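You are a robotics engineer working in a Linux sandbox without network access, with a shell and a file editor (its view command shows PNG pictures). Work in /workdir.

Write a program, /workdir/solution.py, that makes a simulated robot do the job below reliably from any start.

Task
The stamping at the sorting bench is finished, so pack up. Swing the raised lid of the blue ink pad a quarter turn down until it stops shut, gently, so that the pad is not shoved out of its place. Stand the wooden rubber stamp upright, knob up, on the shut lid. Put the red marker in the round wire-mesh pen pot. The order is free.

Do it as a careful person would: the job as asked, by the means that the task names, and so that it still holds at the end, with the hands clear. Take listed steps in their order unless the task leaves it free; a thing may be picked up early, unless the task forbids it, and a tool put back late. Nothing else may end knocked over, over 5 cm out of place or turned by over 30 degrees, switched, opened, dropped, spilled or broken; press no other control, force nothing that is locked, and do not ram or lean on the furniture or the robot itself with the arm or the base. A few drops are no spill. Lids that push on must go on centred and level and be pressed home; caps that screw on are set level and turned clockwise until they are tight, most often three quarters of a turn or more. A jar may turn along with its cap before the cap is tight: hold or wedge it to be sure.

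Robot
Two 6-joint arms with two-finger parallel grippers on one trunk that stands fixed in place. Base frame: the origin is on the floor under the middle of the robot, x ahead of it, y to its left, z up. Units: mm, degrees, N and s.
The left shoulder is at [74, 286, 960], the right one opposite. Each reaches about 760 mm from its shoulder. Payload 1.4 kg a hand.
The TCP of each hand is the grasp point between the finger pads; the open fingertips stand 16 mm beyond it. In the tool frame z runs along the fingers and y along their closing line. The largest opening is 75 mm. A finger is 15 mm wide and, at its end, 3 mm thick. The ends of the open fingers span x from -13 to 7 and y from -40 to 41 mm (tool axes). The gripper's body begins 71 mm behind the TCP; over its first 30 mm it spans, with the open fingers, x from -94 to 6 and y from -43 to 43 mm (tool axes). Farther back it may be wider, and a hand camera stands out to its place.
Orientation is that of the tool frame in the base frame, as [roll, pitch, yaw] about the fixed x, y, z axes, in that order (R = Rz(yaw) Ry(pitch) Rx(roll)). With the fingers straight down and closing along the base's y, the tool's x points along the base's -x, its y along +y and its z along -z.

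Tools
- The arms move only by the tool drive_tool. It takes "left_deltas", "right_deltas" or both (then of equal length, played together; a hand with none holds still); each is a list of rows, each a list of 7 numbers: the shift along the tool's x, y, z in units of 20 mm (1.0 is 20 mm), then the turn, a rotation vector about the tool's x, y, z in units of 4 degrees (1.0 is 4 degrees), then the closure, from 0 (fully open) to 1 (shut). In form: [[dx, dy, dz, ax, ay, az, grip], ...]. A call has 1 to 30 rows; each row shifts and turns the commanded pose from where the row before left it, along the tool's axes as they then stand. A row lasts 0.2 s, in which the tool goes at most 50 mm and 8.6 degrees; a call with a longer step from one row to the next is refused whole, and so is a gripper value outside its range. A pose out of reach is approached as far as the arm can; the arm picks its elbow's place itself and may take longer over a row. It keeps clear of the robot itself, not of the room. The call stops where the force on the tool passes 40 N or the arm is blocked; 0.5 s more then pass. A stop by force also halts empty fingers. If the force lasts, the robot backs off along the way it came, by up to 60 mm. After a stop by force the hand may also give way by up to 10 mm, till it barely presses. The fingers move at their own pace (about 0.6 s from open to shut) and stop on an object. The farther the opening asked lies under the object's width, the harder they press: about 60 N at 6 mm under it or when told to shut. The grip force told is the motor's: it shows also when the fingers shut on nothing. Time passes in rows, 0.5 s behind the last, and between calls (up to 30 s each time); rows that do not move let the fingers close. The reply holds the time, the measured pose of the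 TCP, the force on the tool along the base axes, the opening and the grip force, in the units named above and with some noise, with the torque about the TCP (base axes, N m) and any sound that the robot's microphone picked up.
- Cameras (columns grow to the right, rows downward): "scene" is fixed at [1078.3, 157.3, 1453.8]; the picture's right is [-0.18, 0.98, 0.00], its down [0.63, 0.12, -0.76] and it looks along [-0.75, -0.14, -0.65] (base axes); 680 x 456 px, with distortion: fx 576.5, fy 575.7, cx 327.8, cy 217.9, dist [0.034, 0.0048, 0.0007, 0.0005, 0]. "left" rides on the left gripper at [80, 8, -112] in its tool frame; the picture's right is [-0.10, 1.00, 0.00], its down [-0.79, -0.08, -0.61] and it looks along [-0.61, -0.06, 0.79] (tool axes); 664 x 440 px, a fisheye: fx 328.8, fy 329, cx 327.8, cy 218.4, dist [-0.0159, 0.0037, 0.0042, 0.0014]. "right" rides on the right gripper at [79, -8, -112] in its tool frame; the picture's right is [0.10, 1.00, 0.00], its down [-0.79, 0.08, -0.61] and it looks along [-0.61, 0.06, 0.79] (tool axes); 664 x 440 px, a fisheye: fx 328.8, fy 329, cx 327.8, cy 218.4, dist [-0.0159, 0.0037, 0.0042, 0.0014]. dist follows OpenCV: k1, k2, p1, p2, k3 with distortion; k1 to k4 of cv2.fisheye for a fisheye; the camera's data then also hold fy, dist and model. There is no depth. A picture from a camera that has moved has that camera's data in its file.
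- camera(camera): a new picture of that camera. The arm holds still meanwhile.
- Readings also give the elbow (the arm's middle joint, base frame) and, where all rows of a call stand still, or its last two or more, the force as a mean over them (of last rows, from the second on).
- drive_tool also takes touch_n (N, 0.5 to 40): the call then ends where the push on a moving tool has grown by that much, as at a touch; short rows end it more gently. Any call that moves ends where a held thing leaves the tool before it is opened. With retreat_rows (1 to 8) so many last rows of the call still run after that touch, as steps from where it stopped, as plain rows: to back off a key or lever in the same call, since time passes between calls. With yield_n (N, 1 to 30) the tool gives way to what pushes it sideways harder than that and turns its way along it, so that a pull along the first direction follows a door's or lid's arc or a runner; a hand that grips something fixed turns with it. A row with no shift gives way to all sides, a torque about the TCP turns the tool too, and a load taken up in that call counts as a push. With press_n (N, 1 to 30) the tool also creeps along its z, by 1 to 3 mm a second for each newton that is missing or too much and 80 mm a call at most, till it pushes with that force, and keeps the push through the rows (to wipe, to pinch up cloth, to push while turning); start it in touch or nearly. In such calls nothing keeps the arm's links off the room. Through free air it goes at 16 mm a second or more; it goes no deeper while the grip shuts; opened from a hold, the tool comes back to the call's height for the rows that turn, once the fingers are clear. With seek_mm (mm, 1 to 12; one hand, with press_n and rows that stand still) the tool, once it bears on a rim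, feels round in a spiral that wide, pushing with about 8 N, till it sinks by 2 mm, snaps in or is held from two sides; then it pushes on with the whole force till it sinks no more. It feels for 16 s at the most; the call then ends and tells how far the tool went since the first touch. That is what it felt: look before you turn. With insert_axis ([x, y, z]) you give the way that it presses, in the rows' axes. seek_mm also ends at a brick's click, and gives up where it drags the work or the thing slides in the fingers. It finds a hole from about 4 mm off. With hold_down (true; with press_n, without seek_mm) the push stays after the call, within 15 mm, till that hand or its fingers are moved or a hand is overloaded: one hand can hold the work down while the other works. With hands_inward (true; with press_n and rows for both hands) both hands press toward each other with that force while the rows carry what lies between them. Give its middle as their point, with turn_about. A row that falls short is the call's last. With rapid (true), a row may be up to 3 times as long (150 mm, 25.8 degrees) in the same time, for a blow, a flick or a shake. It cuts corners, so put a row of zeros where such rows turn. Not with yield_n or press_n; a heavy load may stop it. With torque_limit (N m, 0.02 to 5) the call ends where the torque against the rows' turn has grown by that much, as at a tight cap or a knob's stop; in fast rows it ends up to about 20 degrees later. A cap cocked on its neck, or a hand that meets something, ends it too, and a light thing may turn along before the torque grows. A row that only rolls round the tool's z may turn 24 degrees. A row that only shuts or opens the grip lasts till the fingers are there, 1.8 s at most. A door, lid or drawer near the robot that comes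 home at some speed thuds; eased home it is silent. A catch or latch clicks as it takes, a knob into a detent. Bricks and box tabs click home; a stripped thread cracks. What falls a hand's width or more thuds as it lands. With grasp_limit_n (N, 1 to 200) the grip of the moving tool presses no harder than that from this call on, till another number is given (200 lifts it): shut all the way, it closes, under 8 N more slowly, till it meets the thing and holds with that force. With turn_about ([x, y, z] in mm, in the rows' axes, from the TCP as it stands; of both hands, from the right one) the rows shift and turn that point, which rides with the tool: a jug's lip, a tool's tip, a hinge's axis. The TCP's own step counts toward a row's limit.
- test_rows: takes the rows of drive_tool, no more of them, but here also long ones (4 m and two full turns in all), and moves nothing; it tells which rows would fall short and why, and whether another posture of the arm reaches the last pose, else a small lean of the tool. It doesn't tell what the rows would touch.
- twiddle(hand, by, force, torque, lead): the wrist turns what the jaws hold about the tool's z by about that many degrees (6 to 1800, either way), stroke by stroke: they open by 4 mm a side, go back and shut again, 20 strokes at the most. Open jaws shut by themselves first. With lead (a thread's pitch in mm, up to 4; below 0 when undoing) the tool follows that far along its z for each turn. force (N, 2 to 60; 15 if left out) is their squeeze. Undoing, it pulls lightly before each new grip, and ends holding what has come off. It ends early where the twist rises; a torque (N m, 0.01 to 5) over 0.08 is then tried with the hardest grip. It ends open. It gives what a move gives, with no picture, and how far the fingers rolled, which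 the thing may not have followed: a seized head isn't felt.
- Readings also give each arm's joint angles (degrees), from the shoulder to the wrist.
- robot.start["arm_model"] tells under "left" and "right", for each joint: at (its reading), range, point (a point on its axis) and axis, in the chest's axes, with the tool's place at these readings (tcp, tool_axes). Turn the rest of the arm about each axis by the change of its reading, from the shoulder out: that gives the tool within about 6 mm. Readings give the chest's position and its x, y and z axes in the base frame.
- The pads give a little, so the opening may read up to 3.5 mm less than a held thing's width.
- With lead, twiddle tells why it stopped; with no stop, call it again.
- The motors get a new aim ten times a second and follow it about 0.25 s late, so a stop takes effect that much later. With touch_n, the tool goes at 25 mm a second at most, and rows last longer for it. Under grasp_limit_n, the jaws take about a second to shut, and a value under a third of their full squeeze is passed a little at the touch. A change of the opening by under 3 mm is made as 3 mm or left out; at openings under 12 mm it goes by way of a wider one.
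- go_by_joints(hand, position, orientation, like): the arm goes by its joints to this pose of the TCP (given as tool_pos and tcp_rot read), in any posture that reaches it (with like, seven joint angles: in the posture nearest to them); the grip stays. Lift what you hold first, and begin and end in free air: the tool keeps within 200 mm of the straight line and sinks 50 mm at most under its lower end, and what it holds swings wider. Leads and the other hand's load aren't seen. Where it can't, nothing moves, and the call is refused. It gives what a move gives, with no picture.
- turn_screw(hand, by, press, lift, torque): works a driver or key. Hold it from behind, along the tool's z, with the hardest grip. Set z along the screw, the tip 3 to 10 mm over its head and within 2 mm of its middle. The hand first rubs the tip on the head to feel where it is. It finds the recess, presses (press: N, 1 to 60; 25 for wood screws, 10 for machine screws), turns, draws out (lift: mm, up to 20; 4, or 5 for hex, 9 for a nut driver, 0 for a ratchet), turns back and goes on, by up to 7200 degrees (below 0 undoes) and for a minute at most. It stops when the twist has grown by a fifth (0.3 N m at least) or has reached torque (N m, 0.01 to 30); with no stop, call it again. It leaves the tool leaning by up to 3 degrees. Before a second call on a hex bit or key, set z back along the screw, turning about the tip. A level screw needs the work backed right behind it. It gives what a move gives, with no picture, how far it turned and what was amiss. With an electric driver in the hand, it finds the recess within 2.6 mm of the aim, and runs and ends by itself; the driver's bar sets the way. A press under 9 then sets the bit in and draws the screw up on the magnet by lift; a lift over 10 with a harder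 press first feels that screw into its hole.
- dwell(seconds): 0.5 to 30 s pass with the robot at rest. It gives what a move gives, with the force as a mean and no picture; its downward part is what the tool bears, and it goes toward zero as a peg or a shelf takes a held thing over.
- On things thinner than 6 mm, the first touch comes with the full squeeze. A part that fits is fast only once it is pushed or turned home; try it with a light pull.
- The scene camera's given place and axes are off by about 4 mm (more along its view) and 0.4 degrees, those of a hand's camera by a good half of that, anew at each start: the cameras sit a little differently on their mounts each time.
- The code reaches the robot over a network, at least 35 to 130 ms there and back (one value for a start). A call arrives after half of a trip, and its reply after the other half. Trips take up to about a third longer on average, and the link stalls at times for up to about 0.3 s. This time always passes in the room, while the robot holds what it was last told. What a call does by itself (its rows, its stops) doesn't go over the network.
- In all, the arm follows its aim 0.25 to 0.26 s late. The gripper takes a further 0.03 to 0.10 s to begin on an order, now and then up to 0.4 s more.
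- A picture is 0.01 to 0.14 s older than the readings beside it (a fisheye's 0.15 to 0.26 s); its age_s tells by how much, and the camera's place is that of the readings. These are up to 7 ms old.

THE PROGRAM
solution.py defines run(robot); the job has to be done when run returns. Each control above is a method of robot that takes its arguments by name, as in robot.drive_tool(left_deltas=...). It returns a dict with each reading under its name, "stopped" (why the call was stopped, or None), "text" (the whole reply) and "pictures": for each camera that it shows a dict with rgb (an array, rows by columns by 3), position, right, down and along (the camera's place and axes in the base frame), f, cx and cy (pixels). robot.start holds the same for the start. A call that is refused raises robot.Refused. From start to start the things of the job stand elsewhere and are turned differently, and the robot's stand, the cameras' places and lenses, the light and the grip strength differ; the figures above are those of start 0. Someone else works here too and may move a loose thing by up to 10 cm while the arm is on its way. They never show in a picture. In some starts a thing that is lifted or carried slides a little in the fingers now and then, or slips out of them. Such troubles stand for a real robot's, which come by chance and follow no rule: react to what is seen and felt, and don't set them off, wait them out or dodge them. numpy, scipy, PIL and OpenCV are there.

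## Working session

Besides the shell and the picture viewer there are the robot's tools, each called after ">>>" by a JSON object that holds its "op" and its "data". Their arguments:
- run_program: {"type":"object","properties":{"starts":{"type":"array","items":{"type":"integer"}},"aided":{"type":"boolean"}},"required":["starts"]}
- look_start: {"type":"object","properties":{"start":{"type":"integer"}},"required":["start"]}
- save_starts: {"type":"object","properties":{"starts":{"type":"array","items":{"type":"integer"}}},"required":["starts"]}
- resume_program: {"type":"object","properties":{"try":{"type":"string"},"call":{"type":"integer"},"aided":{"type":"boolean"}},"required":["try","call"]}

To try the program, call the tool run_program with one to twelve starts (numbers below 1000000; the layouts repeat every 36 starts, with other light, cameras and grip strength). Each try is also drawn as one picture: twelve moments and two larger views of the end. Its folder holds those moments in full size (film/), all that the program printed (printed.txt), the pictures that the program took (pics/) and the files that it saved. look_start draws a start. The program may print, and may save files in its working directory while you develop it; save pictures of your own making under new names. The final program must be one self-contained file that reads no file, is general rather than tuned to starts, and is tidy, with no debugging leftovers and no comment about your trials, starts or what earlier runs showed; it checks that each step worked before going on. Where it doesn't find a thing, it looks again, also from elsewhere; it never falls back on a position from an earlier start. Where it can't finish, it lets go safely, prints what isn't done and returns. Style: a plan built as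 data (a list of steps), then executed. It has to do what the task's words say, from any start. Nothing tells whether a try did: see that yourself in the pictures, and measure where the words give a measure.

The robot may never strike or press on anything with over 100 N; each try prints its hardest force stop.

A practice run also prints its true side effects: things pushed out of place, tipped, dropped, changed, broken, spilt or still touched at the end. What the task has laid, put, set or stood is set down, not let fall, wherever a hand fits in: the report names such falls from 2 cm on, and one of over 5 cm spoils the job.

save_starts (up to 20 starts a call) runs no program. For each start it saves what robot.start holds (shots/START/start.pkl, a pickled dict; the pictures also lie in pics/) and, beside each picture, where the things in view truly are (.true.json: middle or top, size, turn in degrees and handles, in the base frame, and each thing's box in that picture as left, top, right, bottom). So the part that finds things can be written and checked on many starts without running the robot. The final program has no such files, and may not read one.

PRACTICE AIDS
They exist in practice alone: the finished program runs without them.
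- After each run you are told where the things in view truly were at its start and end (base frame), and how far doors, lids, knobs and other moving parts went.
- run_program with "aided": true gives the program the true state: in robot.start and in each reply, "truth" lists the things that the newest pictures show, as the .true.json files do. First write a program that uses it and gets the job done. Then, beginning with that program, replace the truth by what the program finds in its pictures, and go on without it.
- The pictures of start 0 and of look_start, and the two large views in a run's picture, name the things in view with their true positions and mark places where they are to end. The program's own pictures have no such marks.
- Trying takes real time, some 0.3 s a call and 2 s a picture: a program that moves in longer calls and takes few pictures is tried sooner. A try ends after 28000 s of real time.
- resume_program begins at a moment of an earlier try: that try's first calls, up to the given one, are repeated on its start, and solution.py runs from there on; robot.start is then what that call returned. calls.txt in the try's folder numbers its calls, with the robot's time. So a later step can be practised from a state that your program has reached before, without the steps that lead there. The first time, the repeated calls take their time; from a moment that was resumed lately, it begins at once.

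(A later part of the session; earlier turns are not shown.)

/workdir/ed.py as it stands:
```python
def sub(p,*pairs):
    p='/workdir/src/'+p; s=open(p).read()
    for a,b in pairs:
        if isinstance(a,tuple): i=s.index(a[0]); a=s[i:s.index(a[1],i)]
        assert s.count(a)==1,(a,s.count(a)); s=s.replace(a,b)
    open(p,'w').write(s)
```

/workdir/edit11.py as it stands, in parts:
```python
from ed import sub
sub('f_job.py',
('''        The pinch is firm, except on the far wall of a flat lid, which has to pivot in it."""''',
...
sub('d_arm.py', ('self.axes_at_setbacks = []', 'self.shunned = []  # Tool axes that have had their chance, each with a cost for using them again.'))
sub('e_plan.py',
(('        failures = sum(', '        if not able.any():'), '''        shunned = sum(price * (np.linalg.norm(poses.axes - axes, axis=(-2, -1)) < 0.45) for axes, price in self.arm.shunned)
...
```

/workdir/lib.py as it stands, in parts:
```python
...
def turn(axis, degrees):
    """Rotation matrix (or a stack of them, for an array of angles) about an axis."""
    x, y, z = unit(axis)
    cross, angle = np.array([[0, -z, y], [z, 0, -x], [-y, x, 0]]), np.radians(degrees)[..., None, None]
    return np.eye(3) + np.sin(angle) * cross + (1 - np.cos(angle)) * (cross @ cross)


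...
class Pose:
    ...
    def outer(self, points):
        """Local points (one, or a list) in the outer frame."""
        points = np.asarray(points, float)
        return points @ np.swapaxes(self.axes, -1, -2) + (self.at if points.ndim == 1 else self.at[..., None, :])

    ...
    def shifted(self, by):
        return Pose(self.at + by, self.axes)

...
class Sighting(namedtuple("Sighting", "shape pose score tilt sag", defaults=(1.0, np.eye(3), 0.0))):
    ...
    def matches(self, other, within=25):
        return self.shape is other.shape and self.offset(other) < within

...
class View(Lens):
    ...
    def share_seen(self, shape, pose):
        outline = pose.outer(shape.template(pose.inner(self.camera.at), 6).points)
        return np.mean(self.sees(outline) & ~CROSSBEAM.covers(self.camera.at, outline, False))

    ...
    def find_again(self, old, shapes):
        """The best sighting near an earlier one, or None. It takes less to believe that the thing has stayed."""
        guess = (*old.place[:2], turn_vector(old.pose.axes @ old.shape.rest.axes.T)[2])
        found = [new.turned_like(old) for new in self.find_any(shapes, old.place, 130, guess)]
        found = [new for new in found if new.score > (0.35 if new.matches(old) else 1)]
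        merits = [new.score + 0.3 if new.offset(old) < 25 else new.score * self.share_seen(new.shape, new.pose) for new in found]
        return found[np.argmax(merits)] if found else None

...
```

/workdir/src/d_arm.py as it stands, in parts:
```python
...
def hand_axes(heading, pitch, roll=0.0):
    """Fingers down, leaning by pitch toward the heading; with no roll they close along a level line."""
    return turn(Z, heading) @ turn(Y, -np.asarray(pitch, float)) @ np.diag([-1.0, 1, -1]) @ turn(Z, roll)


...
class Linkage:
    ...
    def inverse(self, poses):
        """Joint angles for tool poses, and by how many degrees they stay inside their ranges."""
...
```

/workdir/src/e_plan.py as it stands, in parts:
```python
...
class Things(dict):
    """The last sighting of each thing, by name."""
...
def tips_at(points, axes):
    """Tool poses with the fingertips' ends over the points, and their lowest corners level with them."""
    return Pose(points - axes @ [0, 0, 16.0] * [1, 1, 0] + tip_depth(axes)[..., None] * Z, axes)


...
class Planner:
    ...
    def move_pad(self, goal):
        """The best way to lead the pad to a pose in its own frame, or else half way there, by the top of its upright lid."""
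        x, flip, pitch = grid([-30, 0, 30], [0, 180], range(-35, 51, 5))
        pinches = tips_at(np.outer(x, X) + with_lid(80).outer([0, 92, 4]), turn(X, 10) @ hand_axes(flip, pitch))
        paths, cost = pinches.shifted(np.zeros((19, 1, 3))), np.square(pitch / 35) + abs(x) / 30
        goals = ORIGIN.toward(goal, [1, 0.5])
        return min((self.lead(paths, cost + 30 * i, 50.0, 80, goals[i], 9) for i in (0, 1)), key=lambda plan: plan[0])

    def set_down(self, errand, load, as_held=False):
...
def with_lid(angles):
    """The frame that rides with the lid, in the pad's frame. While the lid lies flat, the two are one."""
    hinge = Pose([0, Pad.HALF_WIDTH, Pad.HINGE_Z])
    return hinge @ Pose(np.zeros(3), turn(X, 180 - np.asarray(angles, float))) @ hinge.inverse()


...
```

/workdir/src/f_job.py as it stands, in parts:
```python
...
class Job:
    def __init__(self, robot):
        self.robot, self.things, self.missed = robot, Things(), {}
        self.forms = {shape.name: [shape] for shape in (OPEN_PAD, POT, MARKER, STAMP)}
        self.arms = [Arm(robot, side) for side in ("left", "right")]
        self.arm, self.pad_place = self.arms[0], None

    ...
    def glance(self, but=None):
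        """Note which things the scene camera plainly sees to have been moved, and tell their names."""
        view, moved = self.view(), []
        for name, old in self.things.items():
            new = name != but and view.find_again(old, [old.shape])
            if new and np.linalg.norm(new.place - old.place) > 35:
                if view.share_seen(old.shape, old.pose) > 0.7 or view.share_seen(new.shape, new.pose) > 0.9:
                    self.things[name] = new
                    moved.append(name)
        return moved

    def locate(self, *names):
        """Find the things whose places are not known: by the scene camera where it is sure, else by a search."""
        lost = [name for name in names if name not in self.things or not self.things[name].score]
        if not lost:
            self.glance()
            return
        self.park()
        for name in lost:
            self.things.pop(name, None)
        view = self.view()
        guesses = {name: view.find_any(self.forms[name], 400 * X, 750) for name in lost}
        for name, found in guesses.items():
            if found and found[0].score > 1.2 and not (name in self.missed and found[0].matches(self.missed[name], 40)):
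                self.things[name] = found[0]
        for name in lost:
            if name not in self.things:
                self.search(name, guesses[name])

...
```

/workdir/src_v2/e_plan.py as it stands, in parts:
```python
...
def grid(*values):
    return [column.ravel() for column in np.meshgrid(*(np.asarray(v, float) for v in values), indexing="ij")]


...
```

```bash
cd /workdir && cat src/b_shapes.py src/d_arm.py
```

```text
# ---------------------------------------------------------------- what the things look like

EDGE_BINS = 12
WOOD, RED, SHADED_RED, WHITE, GREY, TIN, FELT, LID, HIDDEN, CLOTH = COLOURS = range(EDGE_BINS, EDGE_BINS + 10)

# Outline points with their tangents, and points that should show a colour, in the thing's own frame.
Template = namedtuple("Template", "points tangents spots colours")


class Box:
    def __init__(self, low, high, pose=ORIGIN):
        self.low, self.high, self.pose = np.array(low, float), np.array(high, float), pose

    def outline(self, eye, step):
        points, tangents = [], []
        for axis, corner in product(range(3), product(*zip(self.low, self.high))):
            if corner[axis] == self.low[axis] and self.high[axis] - self.low[axis] > 10:
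                line = np.outer(spaced(0, self.high[axis] - self.low[axis], step), np.eye(3)[axis]) + corner
                points.append(self.pose.outer(line))
                tangents.append(np.tile(self.pose.axes[:, axis], (len(line), 1)))
        return np.vstack(points), np.vstack(tangents)

    def covers(self, eye, points, beyond):
        """Whether the sight line to each point (with beyond: also past it) runs through the box."""
        start = self.pose.inner(eye)
        ray = self.pose.inner(points) - start + 1e-9
        a, b = (self.low + 0.5 - start) / ray, (self.high - 0.5 - start) / ray
        enter, leave = np.minimum(a, b).max(-1), np.maximum(a, b).min(-1)
        return (enter < leave) & (beyond | (enter < 1))

    def distance(self, points):
        local = self.pose.inner(points)
        return np.linalg.norm(local - np.clip(local, self.low, self.high), axis=-1)


class Ball:
    def __init__(self, middle, radius):
        self.middle, self.radius = np.array(middle, float), radius

    def outline(self, eye, step):
        sight = unit(self.middle - eye)
        spokes = turn(sight, spaced(0, 360, np.degrees(step / self.radius))) @ unit(np.cross(sight, [0.6, 0.7, 0.1]))
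        return self.middle + self.radius * spokes, np.cross(sight, spokes)

    def covers(self, eye, points, beyond):
        ray = unit(points - eye)
        depth = ray @ (self.middle - eye)
        near = np.linalg.norm(eye + depth[:, None] * ray - self.middle, axis=1) < self.radius - 0.5
        return near & (beyond | (depth < np.linalg.norm(points - eye, axis=1)))

    def distance(self, points):
        return np.linalg.norm(points - self.middle, axis=-1) - self.radius


class Post:
    """An upright cylinder."""

    def __init__(self, foot, radius, height):
        self.foot, self.radius, self.height = np.array(foot, float), radius, height

    def distance(self, points):
        x, y, z = np.moveaxis(points - self.foot, -1, 0)
        return np.hypot(np.maximum(np.hypot(x, y) - self.radius, 0), z - np.clip(z, 0, self.height))


CROSSBEAM = Box([-70, -430, 803], [168, 430, 872])
TRUNK = [CROSSBEAM, Post((0, 0, 0), 75, 810), Post((0, 0, 860), 40, 700), Post((60, 300, 860), 48, 130), Post((60, -300, 860), 48, 130)]


def seen_outline(solids, eye, step, silhouette):
    points, tangents = map(np.vstack, zip(*(solid.outline(eye, step) for solid in solids)))
    hidden = np.any([solid.covers(eye, points, silhouette) for solid in solids], axis=0)
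    shown = ~hidden | hidden.all()
    return points[shown], tangents[shown]


def ring(radius, height, step):
    spokes = turn(Z, spaced(0, 360, np.degrees(step / radius))) @ X
    return radius * spokes + height * Z, np.cross(Z, spokes)


def painted(*groups):
    spots = np.vstack([np.reshape(points, (-1, 3)) for _, points in groups]).astype(float)
    return spots, np.concatenate([np.full(np.size(points) // 3, colour) for colour, points in groups])


class Pad:
    """The ink pad: origin under its middle, x along the hinge, the hinge at +y."""
    name = "ink pad"
    HALF_LENGTH, HALF_WIDTH, WIDTH, HINGE_Z, FELT_Z, TOP = 55.0, 36.0, 72.0, 8.0, 10.0, 15.0
    rest, key_spot, key_colour, span = ORIGIN, 8 * Z, TIN, 66.0
    balls = np.array(list(product([-48, -24, 0, 24, 48], [-29, 0, 29], [5], [9])), float)

    def __init__(self, lid_angle, lid_colour, fair):
        self.lid_angle, self.lid_colour, self.fair = lid_angle, lid_colour, fair
        self.yaws = np.arange(0, 360 if lid_angle else 180, 7.5)
        a, b = self.HALF_LENGTH, self.HALF_WIDTH
        self.lid = Pose(np.array([0, b, self.HINGE_Z]), turn(X, -lid_angle))
        self.solids = [Box([-a, -b, 0], [a, b, self.TOP])] if not lid_angle else [
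            Box([-a, -b, 5], [a, b, 7]),
            Box([5.5 - a, 4.5 - b, 8.8], [a - 5.5, b - 4.5, self.FELT_Z]),
            Box([0.5 - a, 0.5 - 2 * b, 0], [a - 0.5, -1, 7.5], self.lid)]

    def template(self, eye, step):
        face = np.array(list(product([-36, -12, 12, 36], [-18, 18], [self.FELT_Z])))
        lid = self.lid.outer(face - [0, self.HALF_WIDTH, 5])
        behind = 122 if self.lid_angle > 90 else 50
        around = [*product([-35, 35], [-50, behind], [0]), (-69, 0, 0), (69, 0, 0)]
        hidden = self.solids[-1].covers(eye, face, False)
        faces = [(FELT, face[~hidden]), (HIDDEN, face[hidden]), (self.lid_colour, lid[::2])] if self.lid_angle else [(LID, lid)]
        return Template(*seen_outline(self.solids, eye, 2 * step, False), *painted(*faces, (CLOTH, around)))


class FlatLid:
    """The far edges of a lid that lies flat open, which are all that tell it from one that stands."""
    key_spot = Pad.key_spot

    def template(self, eye, step):
        whole = FLAT_PAD.template(eye, step)
        far = whole.points[:, 1] > Pad.HALF_WIDTH + 16
        return whole._replace(points=whole.points[far], tangents=whole.tangents[far])


class Stamp:
    """The stamp: origin under its foot, z up to the knob, x along the block."""
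    name = "rubber stamp"
    KNOB, KNOB_RADIUS = 60.5 * Z, 16.3
    key_spot, key_colour, span = 20 * Z, WOOD, 45.0
    solids = [Box([-30, -15, 3], [30, 15, 16]), Ball(KNOB, KNOB_RADIUS), Ball(47 * Z, 11), Ball(36 * Z, 7), Ball(25 * Z, 8)]
    balls = np.array([[0, 0, 60.5, 17], [0, 0, 36, 12], *product([-22, 0, 22], [-7, 7], [10], [10])], float)

    def __init__(self, rest, fair):
        self.rest, self.fair, self.upright = rest, fair, rest.axes[2, 2] > 0.99
        self.yaws = np.arange(0, 180 if self.upright else 360, 15.0)

    def template(self, eye, step):
        points, tangents = seen_outline(self.solids, eye, step, True)
        middles = np.where(points[:, 2:] > 30, self.KNOB, 12 * Z)
        away = np.cross(tangents, unit(points - eye))
        around = points + 6 * unit(away * np.sum(away * (points - middles), axis=1, keepdims=True))
        around = around[points[:, 2] < 22]
        wood = [*product([-22, 22], [-8, 8], [16]), *product([-8, 8], [-8, 8], [61]), (0, 0, 40), (0, 0, 20)]
        return Template(points, tangents, *painted((WOOD, wood), (CLOTH, around[::max(1, len(around) // 6)])))


class Marker:
    """The marker: origin at the white end, z along it to the cap's end."""
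    name = "red marker"
    LENGTH, RADIUS, BARREL = 164.5, 7.0, (20.0, 118.5)
    rest = Pose(np.array([-LENGTH / 2, 0, RADIUS]), turn(Y, 90))
    key_spot, key_colour, span, yaws, fair = LENGTH / 2 * Z, RED, LENGTH / 2, np.arange(0, 360, 5.0), 0.38
    solids = [Post((0, 0, 0), RADIUS + 1, LENGTH)]
    balls = np.array([[0, 0, z, 8] for z in np.linspace(7, LENGTH - 7, 12)])

    def template(self, eye, step):
        side = unit(np.cross(Z, eye))
        front = np.cross(side, Z) * self.RADIUS

        def along(low, high, offsets, gap):
            return np.array([z * Z + offset * side for z in spaced(low, high, gap) for offset in offsets])

        sides = along(2, self.LENGTH - 2, (-self.RADIUS, self.RADIUS), 3 * step)
        bands = [z * Z + front + offset * side for z in self.BARREL for offset in (-2, 2)]
        ends = [z * Z + front * np.sign((eye[2] - z) * (1 if z else -1)) * -0.8 for z in (0, self.LENGTH)]
        tangents = [Z] * len(sides) + [side] * (len(bands) + len(ends))
        return Template(np.vstack([sides, bands, ends]), np.array(tangents), *painted(
            (WHITE, along(2, 14, (-2, 2), 6) + front), (RED, along(*self.BARREL, (-4, 4), 17) + 0.8 * front),
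            (GREY, along(122, self.LENGTH, (-3, 3), 14) + 0.9 * front), (CLOTH, along(0, self.LENGTH, (-14, 14), 55))))


class Pot:
    """The pen pot: origin under its middle."""
    name = "pen pot"
    RADIUS, HEIGHT = 40.0, 98.0
    rest, key_spot, key_colour, span, yaws, fair = ORIGIN, 2 * Z, GREY, RADIUS, np.zeros(1), 0.32

    def __init__(self, *contents):
        self.solids = [Post((0, 0, 0), self.RADIUS + 1, self.HEIGHT), *contents]

    def template(self, eye, step):
        rim, rim_tangents = ring(self.RADIUS - 1.5, self.HEIGHT - 2, 2 * step)
        across = 2.4 * unit(np.cross(rim_tangents, rim - eye))
        foot, foot_tangents = ring(self.RADIUS, 1.5, step)
        foot[foot @ eye < self.RADIUS ** 2, 2] = 8
        return Template(np.vstack([rim + across, rim - across, foot]), np.vstack([rim_tangents, rim_tangents, foot_tangents]),
                        *painted((GREY, rim[::max(1, len(rim) // 10)]), (GREY, ring(30, 2, 20)[0]), (CLOTH, ring(52, 0, 32)[0])))


SHUT_PAD, OPEN_PAD, FLAT_PAD = PAD_FORMS = Pad(0.0, LID, 0.48), Pad(85.0, TIN, 0.42), Pad(180.0, LID, 0.40)
LEANING_PAD = Pad(73.0, TIN, 0.42)
MARKER, POT, FULL_POT = Marker(), Pot(), Pot(Post(Pot.HEIGHT * Z, 68, 70))
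STAMP, STAMP_ON_LID = Stamp(ORIGIN, 0.36), Stamp(Pose(Pad.TOP * Z), 0.36)
STAMP_ON_SIDE, STAMP_ON_END = Stamp(Pose([0, 20, 16], turn(X, 90)), 0.39), Stamp(Pose([-20, 0, 35], turn(Y, 108.5)), 0.43)


# ---------------------------------------------------------------- the arms

OPEN, FULL_GRIP = 75.0, 200
# The corners of the shut fingertips, and the ways in which the fingers' flanks run up from them.
FINGERTIP = np.array(list(product([7, -8], [3, -3], [16])), float)
FLANKS = np.array([[7, 0, -36], [-34, 0, -36], [0, 12, -36], [0, -12, -36]], float)
# Balls (x, y, z, radius) in the tool frame. A finger's y counts from its inner face; its first few are its tip.
FINGER_BALLS = np.array([[2, 2, 11, 5], [-4, 2, 10, 5], [-3, 3, 0, 9], [-8, 4, -15, 14], [-7, 8, -34, 15], [-28, 6, -36, 13],
                         [-8, 11, -57, 17], [-36, 10, -56, 15], [-60, 9, -58, 14], [-83, 9, -60, 13]], float)
TIP_BALLS = 4
HAND_BALLS = np.array([*product([-18, -44, -70], [-24, 24], [-86], [24]), [-44, 0, -120, 32], [-44, 0, -166, 34],
                       [10, 0, -123, 10], [35, 0, -123, 10], [60, 0, -123, 12], [89, 0, -123, 24]], float)
FINGER_HULL = np.array([[9, -1, 18], [9, 5, 18], [-10, -1, 16], [8, 23, -55], [8, 25, -65], [8, -1, -65], [-60, -1, -65]], float)
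PALM_HULL = np.array(list(product([2, -94], [-46, 0, 46], [-69, -101])), float)


class Setback(Exception):
    """A step didn't go as planned; it may be tried again."""


def hand_axes(heading, pitch, roll=0.0):
    """Fingers down, leaning by pitch toward the heading; with no roll they close along a level line."""
    return turn(Z, heading) @ turn(Y, -np.asarray(pitch, float)) @ np.diag([-1.0, 1, -1]) @ turn(Z, roll)


def both_fingers(points, opening):
    mirrored = [points.copy(), points.copy()]
    for finger, side in zip(mirrored, (1, -1)):
        finger[:, 1] = side * (finger[:, 1] + opening / 2)
    return mirrored


def carried(poses, balls):
    middles = poses.outer(balls[:, :3])
    return np.concatenate([middles, np.broadcast_to(balls[:, 3:], (*middles.shape[:-1], 1))], axis=-1)


class Load(namedtuple("Load", "origin grasped pose")):
    """A thing in the hand: where it lay, its pose in the hand when it was grasped, and now."""

    @property
    def shape(self):
        return self.origin.shape

    @property
    def balls(self):
        return carried(self.pose, self.shape.balls)


class Linkage:
    """An arm's kinematics: a yaw, three parallel pitch joints, then the wrist's yaw and roll."""
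    JOINTS = [0, 1, 3, 4, 5, 6]
    SQUARE = np.array([0, 0, 90, 0, 90, 0.0])
    # Near the ends of the wrist's yaw, its roll falls into line with its pitch and the arm would flip.
    MARGINS = np.outer([0, 0, 0, 0, 8, 0], [1, -1])

    def __init__(self, start, side):
        model = start["arm_model"][side]
        chest = Pose(start["chest position"], np.transpose(start["chest axes"]))
        self.zero, self.range = np.array(model["at"])[self.JOINTS], np.array(model["range"])[self.JOINTS] + self.MARGINS
        self.points = chest.outer(np.array(model["point"])[self.JOINTS])
        self.axes = np.array(model["axis"])[self.JOINTS] @ chest.axes.T
        self.tool = chest @ Pose(model["tcp"], Rotation.from_matrix(np.transpose(model["tool_axes"])).as_matrix())
        self.tool, self.points, self.axes = self.forward(self.SQUARE)
        self.zero = self.SQUARE
        self.wrist = np.array([*self.points[4, :2], self.points[5, 2]])

    def forward(self, angles):
        """The tool's pose, and each joint's point and axis."""
        moved, points, axes = ORIGIN, [], []
        for point, axis, angle in zip(self.points, self.axes, np.moveaxis(angles - self.zero, -1, 0)):
            rotation = turn(axis, angle)
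            moved = moved @ Pose(point - rotation @ point, rotation)
            points.append(moved.outer(point))
            axes.append(moved.axes @ axis)
        return moved @ self.tool, np.stack(points, -2), np.stack(axes, -2)

    def inverse(self, poses):
        """Joint angles for tool poses, and by how many degrees they stay inside their ranges."""
        moved = poses @ self.tool.inverse()
        x, y, z = np.moveaxis(moved.outer(self.wrist) - self.points[0], -1, 0)
        yaw = np.degrees(np.arctan2(y, x))
        m = turn(Z, -yaw) @ moved.axes
        pitch = np.arctan2(-m[..., 2, 0], m[..., 0, 0])
        swing, roll = np.arcsin(np.clip(m[..., 1, 0], -1, 1)), np.arctan2(-m[..., 1, 2], m[..., 1, 1])
        shoulder, upper, fore, hand = np.diff([*self.points[:4], self.wrist], axis=0) @ [1, 0, 1j]
        span = np.hypot(x, y) + 1j * z - shoulder - hand * np.exp(-1j * pitch)
        stretch_left = abs(upper) + abs(fore) - abs(span)
        span *= 1 + np.minimum(stretch_left - 3, 0) / abs(span)
        cosine = (abs(span) ** 2 + abs(upper) ** 2 - abs(fore) ** 2) / (2 * abs(span) * abs(upper))
        elbow = abs(upper) * span / abs(span) * np.exp(1j * np.arccos(np.clip(cosine, -1, 1)))
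        first, second = np.angle(upper / elbow), np.angle(fore / (span - elbow))
        turns = np.degrees(np.stack([np.radians(yaw), first, second - first, pitch - second, swing, roll], -1))
        angles = self.zero + turns * np.sign(np.sum(self.axes * [Z, Y, Y, Y, Z, X], axis=1))
        slack = np.minimum(angles - self.range[:, 0], self.range[:, 1] - angles).min(-1)
        return angles, np.where(abs(cosine) < 1, np.minimum(slack, 0.7 * (stretch_left - 8)), -90)

    def within_reach(self, poses, margin=0.5):
        """The same poses, or ones near by that the joints allow. The tool rather leans than leaves its place."""
        for _ in range(4):
            allowed = self.forward(np.clip(self.inverse(poses)[0], self.range[:, 0] + margin, self.range[:, 1] - margin))[0]
            poses = Pose(poses.at, allowed.axes)
        return allowed

    def balls(self, angles, opening):
        """Balls that hold the hand (fingertips first, camera last) and balls that hold the arm behind it."""
        tool, points, axes = self.forward(angles)
        fingers = np.stack(both_fingers(FINGER_BALLS, opening), axis=1).reshape(-1, 4)
        motor = points[..., 4, :] + 25 * axes[..., 4, :] * np.sign(self.axes[4, 2])
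        links = [points[..., i, :] * (1 - share) + points[..., i + 1, :] * share for i in (1, 2) for share in (0.2, 0.4, 0.6, 0.8, 1)]
        middles = np.stack([*links, motor], -2)
        return carried(tool, np.vstack([fingers, HAND_BALLS])), np.insert(middles, 3, 42.0, axis=-1)


class Arm:
    """One arm: where it is read to be, where it is told to be, and what it holds."""

    def __init__(self, robot, side):
        self.robot, self.side, self.linkage = robot, side, Linkage(robot.start, side)
        self.base, self.picture = self.linkage.points[0], robot.start["pictures"][side]
        self.tilt, self.sag, self.opening, self.load, self.pressing = np.eye(3), 0.0, OPEN, None, False
        self.shunned = []  # Tool axes that have had their chance, each with a cost for using them again.
        self.read(robot.start)
        self.aim = self.reading
        self.camera = self.reading.inverse() @ camera_pose(self.picture)
        outward = 50 * np.sign(self.base[1])
        self.home = Pose([*(self.base + 270 * turn(Z, outward) @ X)[:2], 1020], hand_axes(outward, 15))

    def read(self, reply):
        axes = Rotation.from_euler("xyz", reply[f"{self.side}_tcp_rot"], degrees=True).as_matrix()
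        self.reading = Pose(reply[f"{self.side}_tool_pos"], axes)
        self.angles = np.array(reply[f"{self.side}_joint angles"])[Linkage.JOINTS]
        self.width, self.upthrust = reply[f"{self.side}_gripper_width"], reply[f"{self.side}_contact_force"][2]

    @property
    def pose(self):
        """The reading, set right by the tilt and sag that the hand's camera has shown."""
        return Pose(self.reading.at - self.sag * Z, self.tilt @ self.reading.axes)

    @property
    def parked(self):
        return np.linalg.norm(self.pose.at - self.home.at) < 45

    def as_read(self, poses):
        return Pose(poses.at + self.sag * Z, self.tilt.T @ poses.axes)

    def eased(self, pose):
        """A pose near by that keeps the joints a little off their ends."""
        read = self.linkage.within_reach(self.as_read(pose), 5)
        return Pose(read.at - self.sag * Z, self.tilt @ read.axes)

    def learn(self, sighting):
        self.tilt, self.sag = sighting.tilt @ self.tilt, self.sag + sighting.sag

    def balls(self):
        balls = self.linkage.balls(self.angles, self.width)
        return np.vstack([*balls, carried(self.pose, self.load.balls)] if self.load else balls)

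    def lens(self, opening, load=None):
        """The hand's camera in the tool frame, blind where the fingers and a load are in its way."""
        lens = Lens(self.picture, self.camera)
        lens.hide_hulls([*both_fingers(FINGER_HULL, opening), PALM_HULL])
        if load:
            lens.hide_balls(load.balls + [0, 0, 0, 2])
        return lens

    def drive(self, aims, openings=None, **options):
        """One row for each aim. Where the robot stops or falls short, its next rows count from where it has got to."""
        openings, fell_short = np.broadcast_to(self.opening if openings is None else openings, len(aims.at)), False
        for first in range(0, len(openings), 30):
            batch = range(first, min(first + 30, len(openings)))
            steps = [(aims[i - 1] if i else self.aim).inverse() @ aims[i] for i in batch]
            rows = [[*step.at / 20, *turn_vector(step.axes) / 4, 1 - openings[i] / OPEN] for i, step in zip(batch, steps)]
            reply = self.robot.drive_tool(**{f"{self.side}_deltas": np.array(rows).tolist()}, **options)
            self.read(reply)
            self.aim, self.opening = aims[batch[-1]], float(openings[batch[-1]])
            trouble, fell_short = reply["stopped"], fell_short or any("out of reach" in key for key in reply)
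            if trouble or fell_short:
                self.aim = self.reading
            elif separation(self.reading, self.aim) > 50 and not self.pressing:
                trouble = "it lags far behind"
                self.relax()
            if self.load and self.width < 5:
                trouble, self.load = f"the {self.load.shape.name} slipped out", None
            if trouble:
                raise Setback(f"the {self.side} arm stopped short: {trouble}")

    def follow(self, path, speed, opening=None):
        """Take the aim along a fine path, at most speed mm a row, easing in and out."""
        path = Pose.join(self.aim, path)
        steps = path[:-1].inverse() @ path[1:]
        sizes = np.maximum(np.linalg.norm(steps.at, axis=1) / speed, np.linalg.norm(turn_vector(steps.axes), axis=1) / 5)
        clock = np.concatenate([[0], np.cumsum(sizes + 1e-6)])
        count = int(np.ceil(1.3 * clock[-1]))
        time = np.arange(1, count + 1) / count
        marks = np.interp(clock[-1] * (time - 0.3 * np.sin(2 * np.pi * time) / (2 * np.pi)), clock, np.arange(len(clock)))
        before = np.minimum(marks.astype(int), len(sizes) - 1)
        aims = Pose.join(*(path[i].toward(path[i + 1], [mark - i]) for i, mark in zip(before, marks)))
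        self.drive(self.linkage.within_reach(aims), opening)

    def aim_for(self, poses):
        """The aims that bring the hand to poses near by, given how it trails its aim now."""
        return Pose(poses.at + self.aim.at - self.pose.at, poses.axes @ self.pose.axes.T @ self.aim.axes)

    def line(self, target, speed=15, opening=None):
        self.follow(self.aim_for(target), speed, opening)

    def settle(self, target, within):
        """Go to a pose near by, and make up for the joints' friction until the reading is there."""
        for _ in range(6):
            self.line(target)
            if self.reading.at[2] - self.aim.at[2] > 24:
                self.relax()
                raise Setback(f"the {self.side} hand has come down on something")
            if np.linalg.norm(self.pose.at - target.at) < within or np.linalg.norm(self.reading.at - self.aim.at) > 27:
                break

    def lower(self, touch, beyond, push=6):
        """Go down in short steps to where the hand or its load should touch, and at most so far beyond.
        Where the hand stays so much behind its aim, take the pressure off and tell how much higher than foreseen that is."""
        free, sinking = 0.0, True
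        while (height := self.pose.at[2] - touch.at[2]) > -beyond:
            step = np.clip(height / 3, 3, 8)
            aside = np.clip(0.5 * (touch.at - self.pose.at), -step / 2, step / 2) * [1, 1, 0] * (sinking and height > 3)
            self.line(self.pose.shifted(aside - step * Z), 8)
            trail, sinking = self.reading.at[2] - self.aim.at[2], height - (self.pose.at[2] - touch.at[2]) > 0.6 * step
            if sinking:
                free = trail
            elif trail > max(free, 8) + push or (trail > free + 3 and self.upthrust > 12):
                height = self.pose.at[2] - touch.at[2]
                self.line(self.pose.shifted((trail - 3) * Z), 8)
                return height
        return -np.inf

    def relax(self):
        """Bring the aim back to where the hand is."""
        self.pressing = True
        try:
            self.follow(self.reading, np.clip(separation(self.reading, self.aim) / 12, 8, 35))
        finally:
            self.pressing = False

    def grip(self, opening, rows, **options):
        """Move the fingers over so many rows, and give them time to get there."""
        self.drive(Pose.join(*[self.aim] * (rows + 1)), [*np.linspace(self.opening, opening, rows + 1)[1:], opening], **options)
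```

```bash
cd /workdir && cp -r src src_v5 && python - <<'EOF'
from ed import sub
sub('f_job.py',
('''        self.robot, self.things, self.missed = robot, Things(), {}
''','''        self.robot, self.things, self.missed, self.glanced = robot, Things(), {}, {}
'''),
('''        """Note which things the scene camera plainly sees to have been moved, and tell their names."""
        view, moved = self.view(), []
        for name, old in self.things.items():
            new = name != but and view.find_again(old, [old.shape])
            if new and np.linalg.norm(new.place - old.place) > 35:
                if view.share_seen(old.shape, old.pose) > 0.7 or view.share_seen(new.shape, new.pose) > 0.9:
                    self.things[name] = new
                    moved.append(name)
        return moved
''','''        """Note which things the scene camera plainly sees to have been moved, and tell their names.
        It need not agree with a hand's camera, as long as it agrees with its own earlier sighting."""
        view, moved = self.view(), []
        for name, old in self.things.items():
            new = name != but and view.find_again(old, [old.shape])
            if not new or new.matches(self.glanced.get(name, old), 15):
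                continue
            if np.linalg.norm(new.place - old.place) < 35:
                if new.score > 1:
                    self.glanced[name] = new
            elif view.share_seen(old.shape, old.pose) > 0.7 or view.share_seen(new.shape, new.pose) > 0.9:
                self.things[name] = self.glanced[name] = new
                moved.append(name)
        return moved
'''),
('''                self.things[name] = found[0]
        for name in lost:''','''                self.things[name] = self.glanced[name] = found[0]
        for name in lost:'''))
sub('e_plan.py',
('''        """The best way to lead the pad to a pose in its own frame, or else half way there, by the top of its upright lid."""
        x, flip, pitch = grid([-30, 0, 30], [0, 180], range(-35, 51, 5))
        pinches = tips_at(np.outer(x, X) + with_lid(80).outer([0, 92, 4]), turn(X, 10) @ hand_axes(flip, pitch))
        paths, cost = pinches.shifted(np.zeros((19, 1, 3))), np.square(pitch / 35) + abs(x) / 30
''','''        """The best way to lead the pad to a pose in its own frame, or else half way there, by the top of its upright lid.
        The lid is leant forward meanwhile, so that it can't fall back."""
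        x, flip, pitch = grid([-30, 0, 30], [0, 180], range(-35, 51, 5))
        lids = with_lid(np.interp(range(19), [0, 6], [85, 76]))
        pinches = tips_at(np.outer(x, X) + lids[0].outer([0, 92, 4]), turn(X, 5) @ hand_axes(flip, pitch))
        paths, cost = (lids @ lids[0].inverse())[:, None] @ pinches, np.square(pitch / 35) + abs(x) / 30
'''))
EOF
./build.sh && export OMP_NUM_THREADS=1 OPENBLAS_NUM_THREADS=1 && cat exp4.py exp12.py exp18.py | head -120; cat mk.sh build.sh
```

```text
# experiment harness: resumes with the true places as first beliefs
def _truth_things(job):
    r = job.robot.camera(camera='scene'); T = {t['name']: t for t in r['truth']}
    def P(n): return Pose([*T[n]['centre'][:2], 720.], turn(Z, T[n]['yaw']))
    a = T['ink pad lid']['now']
    job.things[Pad.name] = Sighting(FLAT_PAD if a > 130 else OPEN_PAD if a > 30 else SHUT_PAD, P(Pad.name)); job.forms[Pad.name] = [job.things[Pad.name].shape]
    job.things[Stamp.name] = Sighting(STAMP, P(Stamp.name)); job.things[Pot.name] = Sighting(POT, P(Pot.name))
    R = turn(Z, T[Marker.name]['yaw'] + 90); job.things[Marker.name] = Sighting(MARKER, Pose(P(Marker.name).at + R @ X * 7.75, R) @ MARKER.rest)
def _tell(job, cam='scene'):
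    job.view(None if cam == 'scene' else job.arm); T = {t['name']: t for t in job.robot.last['truth']}
    print('truth', [(T[n]['centre'], T[n].get('now', T[n].get('yaw'))) for n in ('ink pad', 'ink pad lid') if n in T])
def _exp(robot):
    job = Job(robot); _truth_things(job)
    job.raise_lid(); _tell(job)
_run = _exp
VARIANTS = [1, 2]
def _state(job):
    r = job.robot.robot.camera(camera='scene'); T = {t['name']: t for t in r['truth']}
    p = T.get("ink pad", dict(centre=[0,0,0], yaw=0)); return np.array(p["centre"]), p["yaw"], T.get("ink pad lid", {}).get("now", -1)
def _knock(job):
    _truth_things(job); pad = job.things[Pad.name]
    if pad.shape is not OPEN_PAD: return
    mirror = Things({**job.things, Pad.name: pad._replace(pose=pad.pose @ Pose([0, 72, 0], turn(Z, 180)))})
    axes, arm = cheapest([(*Planner(arm, mirror).push(), arm) for arm in job.arms], "knock")
    job.take_turn(arm); path = push_path(mirror[Pad.name].pose, axes, np.linspace(132, 60, 10)); job.things[Pad.name] = pad._replace(shape=SHUT_PAD)
    job.travel(path[0].shifted(60 * Z), 0.); arm.follow(arm.as_read(path), 8); arm.line(arm.pose.shifted(60 * Z)); job.park()
def _exp(robot):
    global V
    job = Job(robot)
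    for V in VARIANTS:
        job.attempt([(_knock,)]); a = _state(job)
        if a[2] < 170: job.attempt([(_knock,)]); a = _state(job)
        if a[2] < 170: _print('not flat', a[2]); break
        _truth_things(job); n = job.robot.n; job.attempt([(Job.raise_lid,)]); job.park(); b = _state(job)
        _print(V, '#', n, 'lid', b[2], 'pad', ((b[0] - a[0]) @ turn(Z, a[1]))[:2].round(), (b[1] - a[1] + 180) % 360 - 180)
_run = _exp
def _exp(robot):
    job = Job(robot)
    job.attempt([(_knock,)]); a = _state(job)
    if a[2] < 170: job.attempt([(_knock,)]); a = _state(job)
    if a[2] < 170: _print('not flat', a[2]); return
    _truth_things(job); job.forms[Pad.name] = PAD_FORMS
    def say(tag):
        b = _state(job); _print(tag, '#', job.robot.n, job.arm.side, 'lid', b[2], 'pad', ((b[0] - a[0]) @ turn(Z, a[1]))[:2].round(), (b[1] - a[1] + 180) % 360 - 180)
    _lead = Job.lead_pad
    def lead(self, plan):
        def p(planner):
            r = plan(planner); lead.last = r; return r
        try: _lead(self, p)
        finally: r = lead.last; say(f'c{r[0]:.0f} at {r[1][0].outer(16 * Z).round()} swivel {turn_vector(r[3].axes)[2]:.0f}')
    Job.lead_pad = lead
    for _ in range(3):
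        job.attempt(PLAN[0].actions)
        if job.attempt(PLAN[0].checks): break
    say('end')
_run = _exp
#!/bin/bash
cd /workdir; ./build.sh; cat lib.py devlog.py $1 > solution.py; python -c "import solution"
#!/bin/bash
cd /workdir; cat src/[a-z]_*.py > ${1:-lib.py}
```

```bash
cd /workdir && cat exp4.py exp12.py exp18.py > v/x.py; ./mk.sh v/x.py
```

```text
(no output)
```

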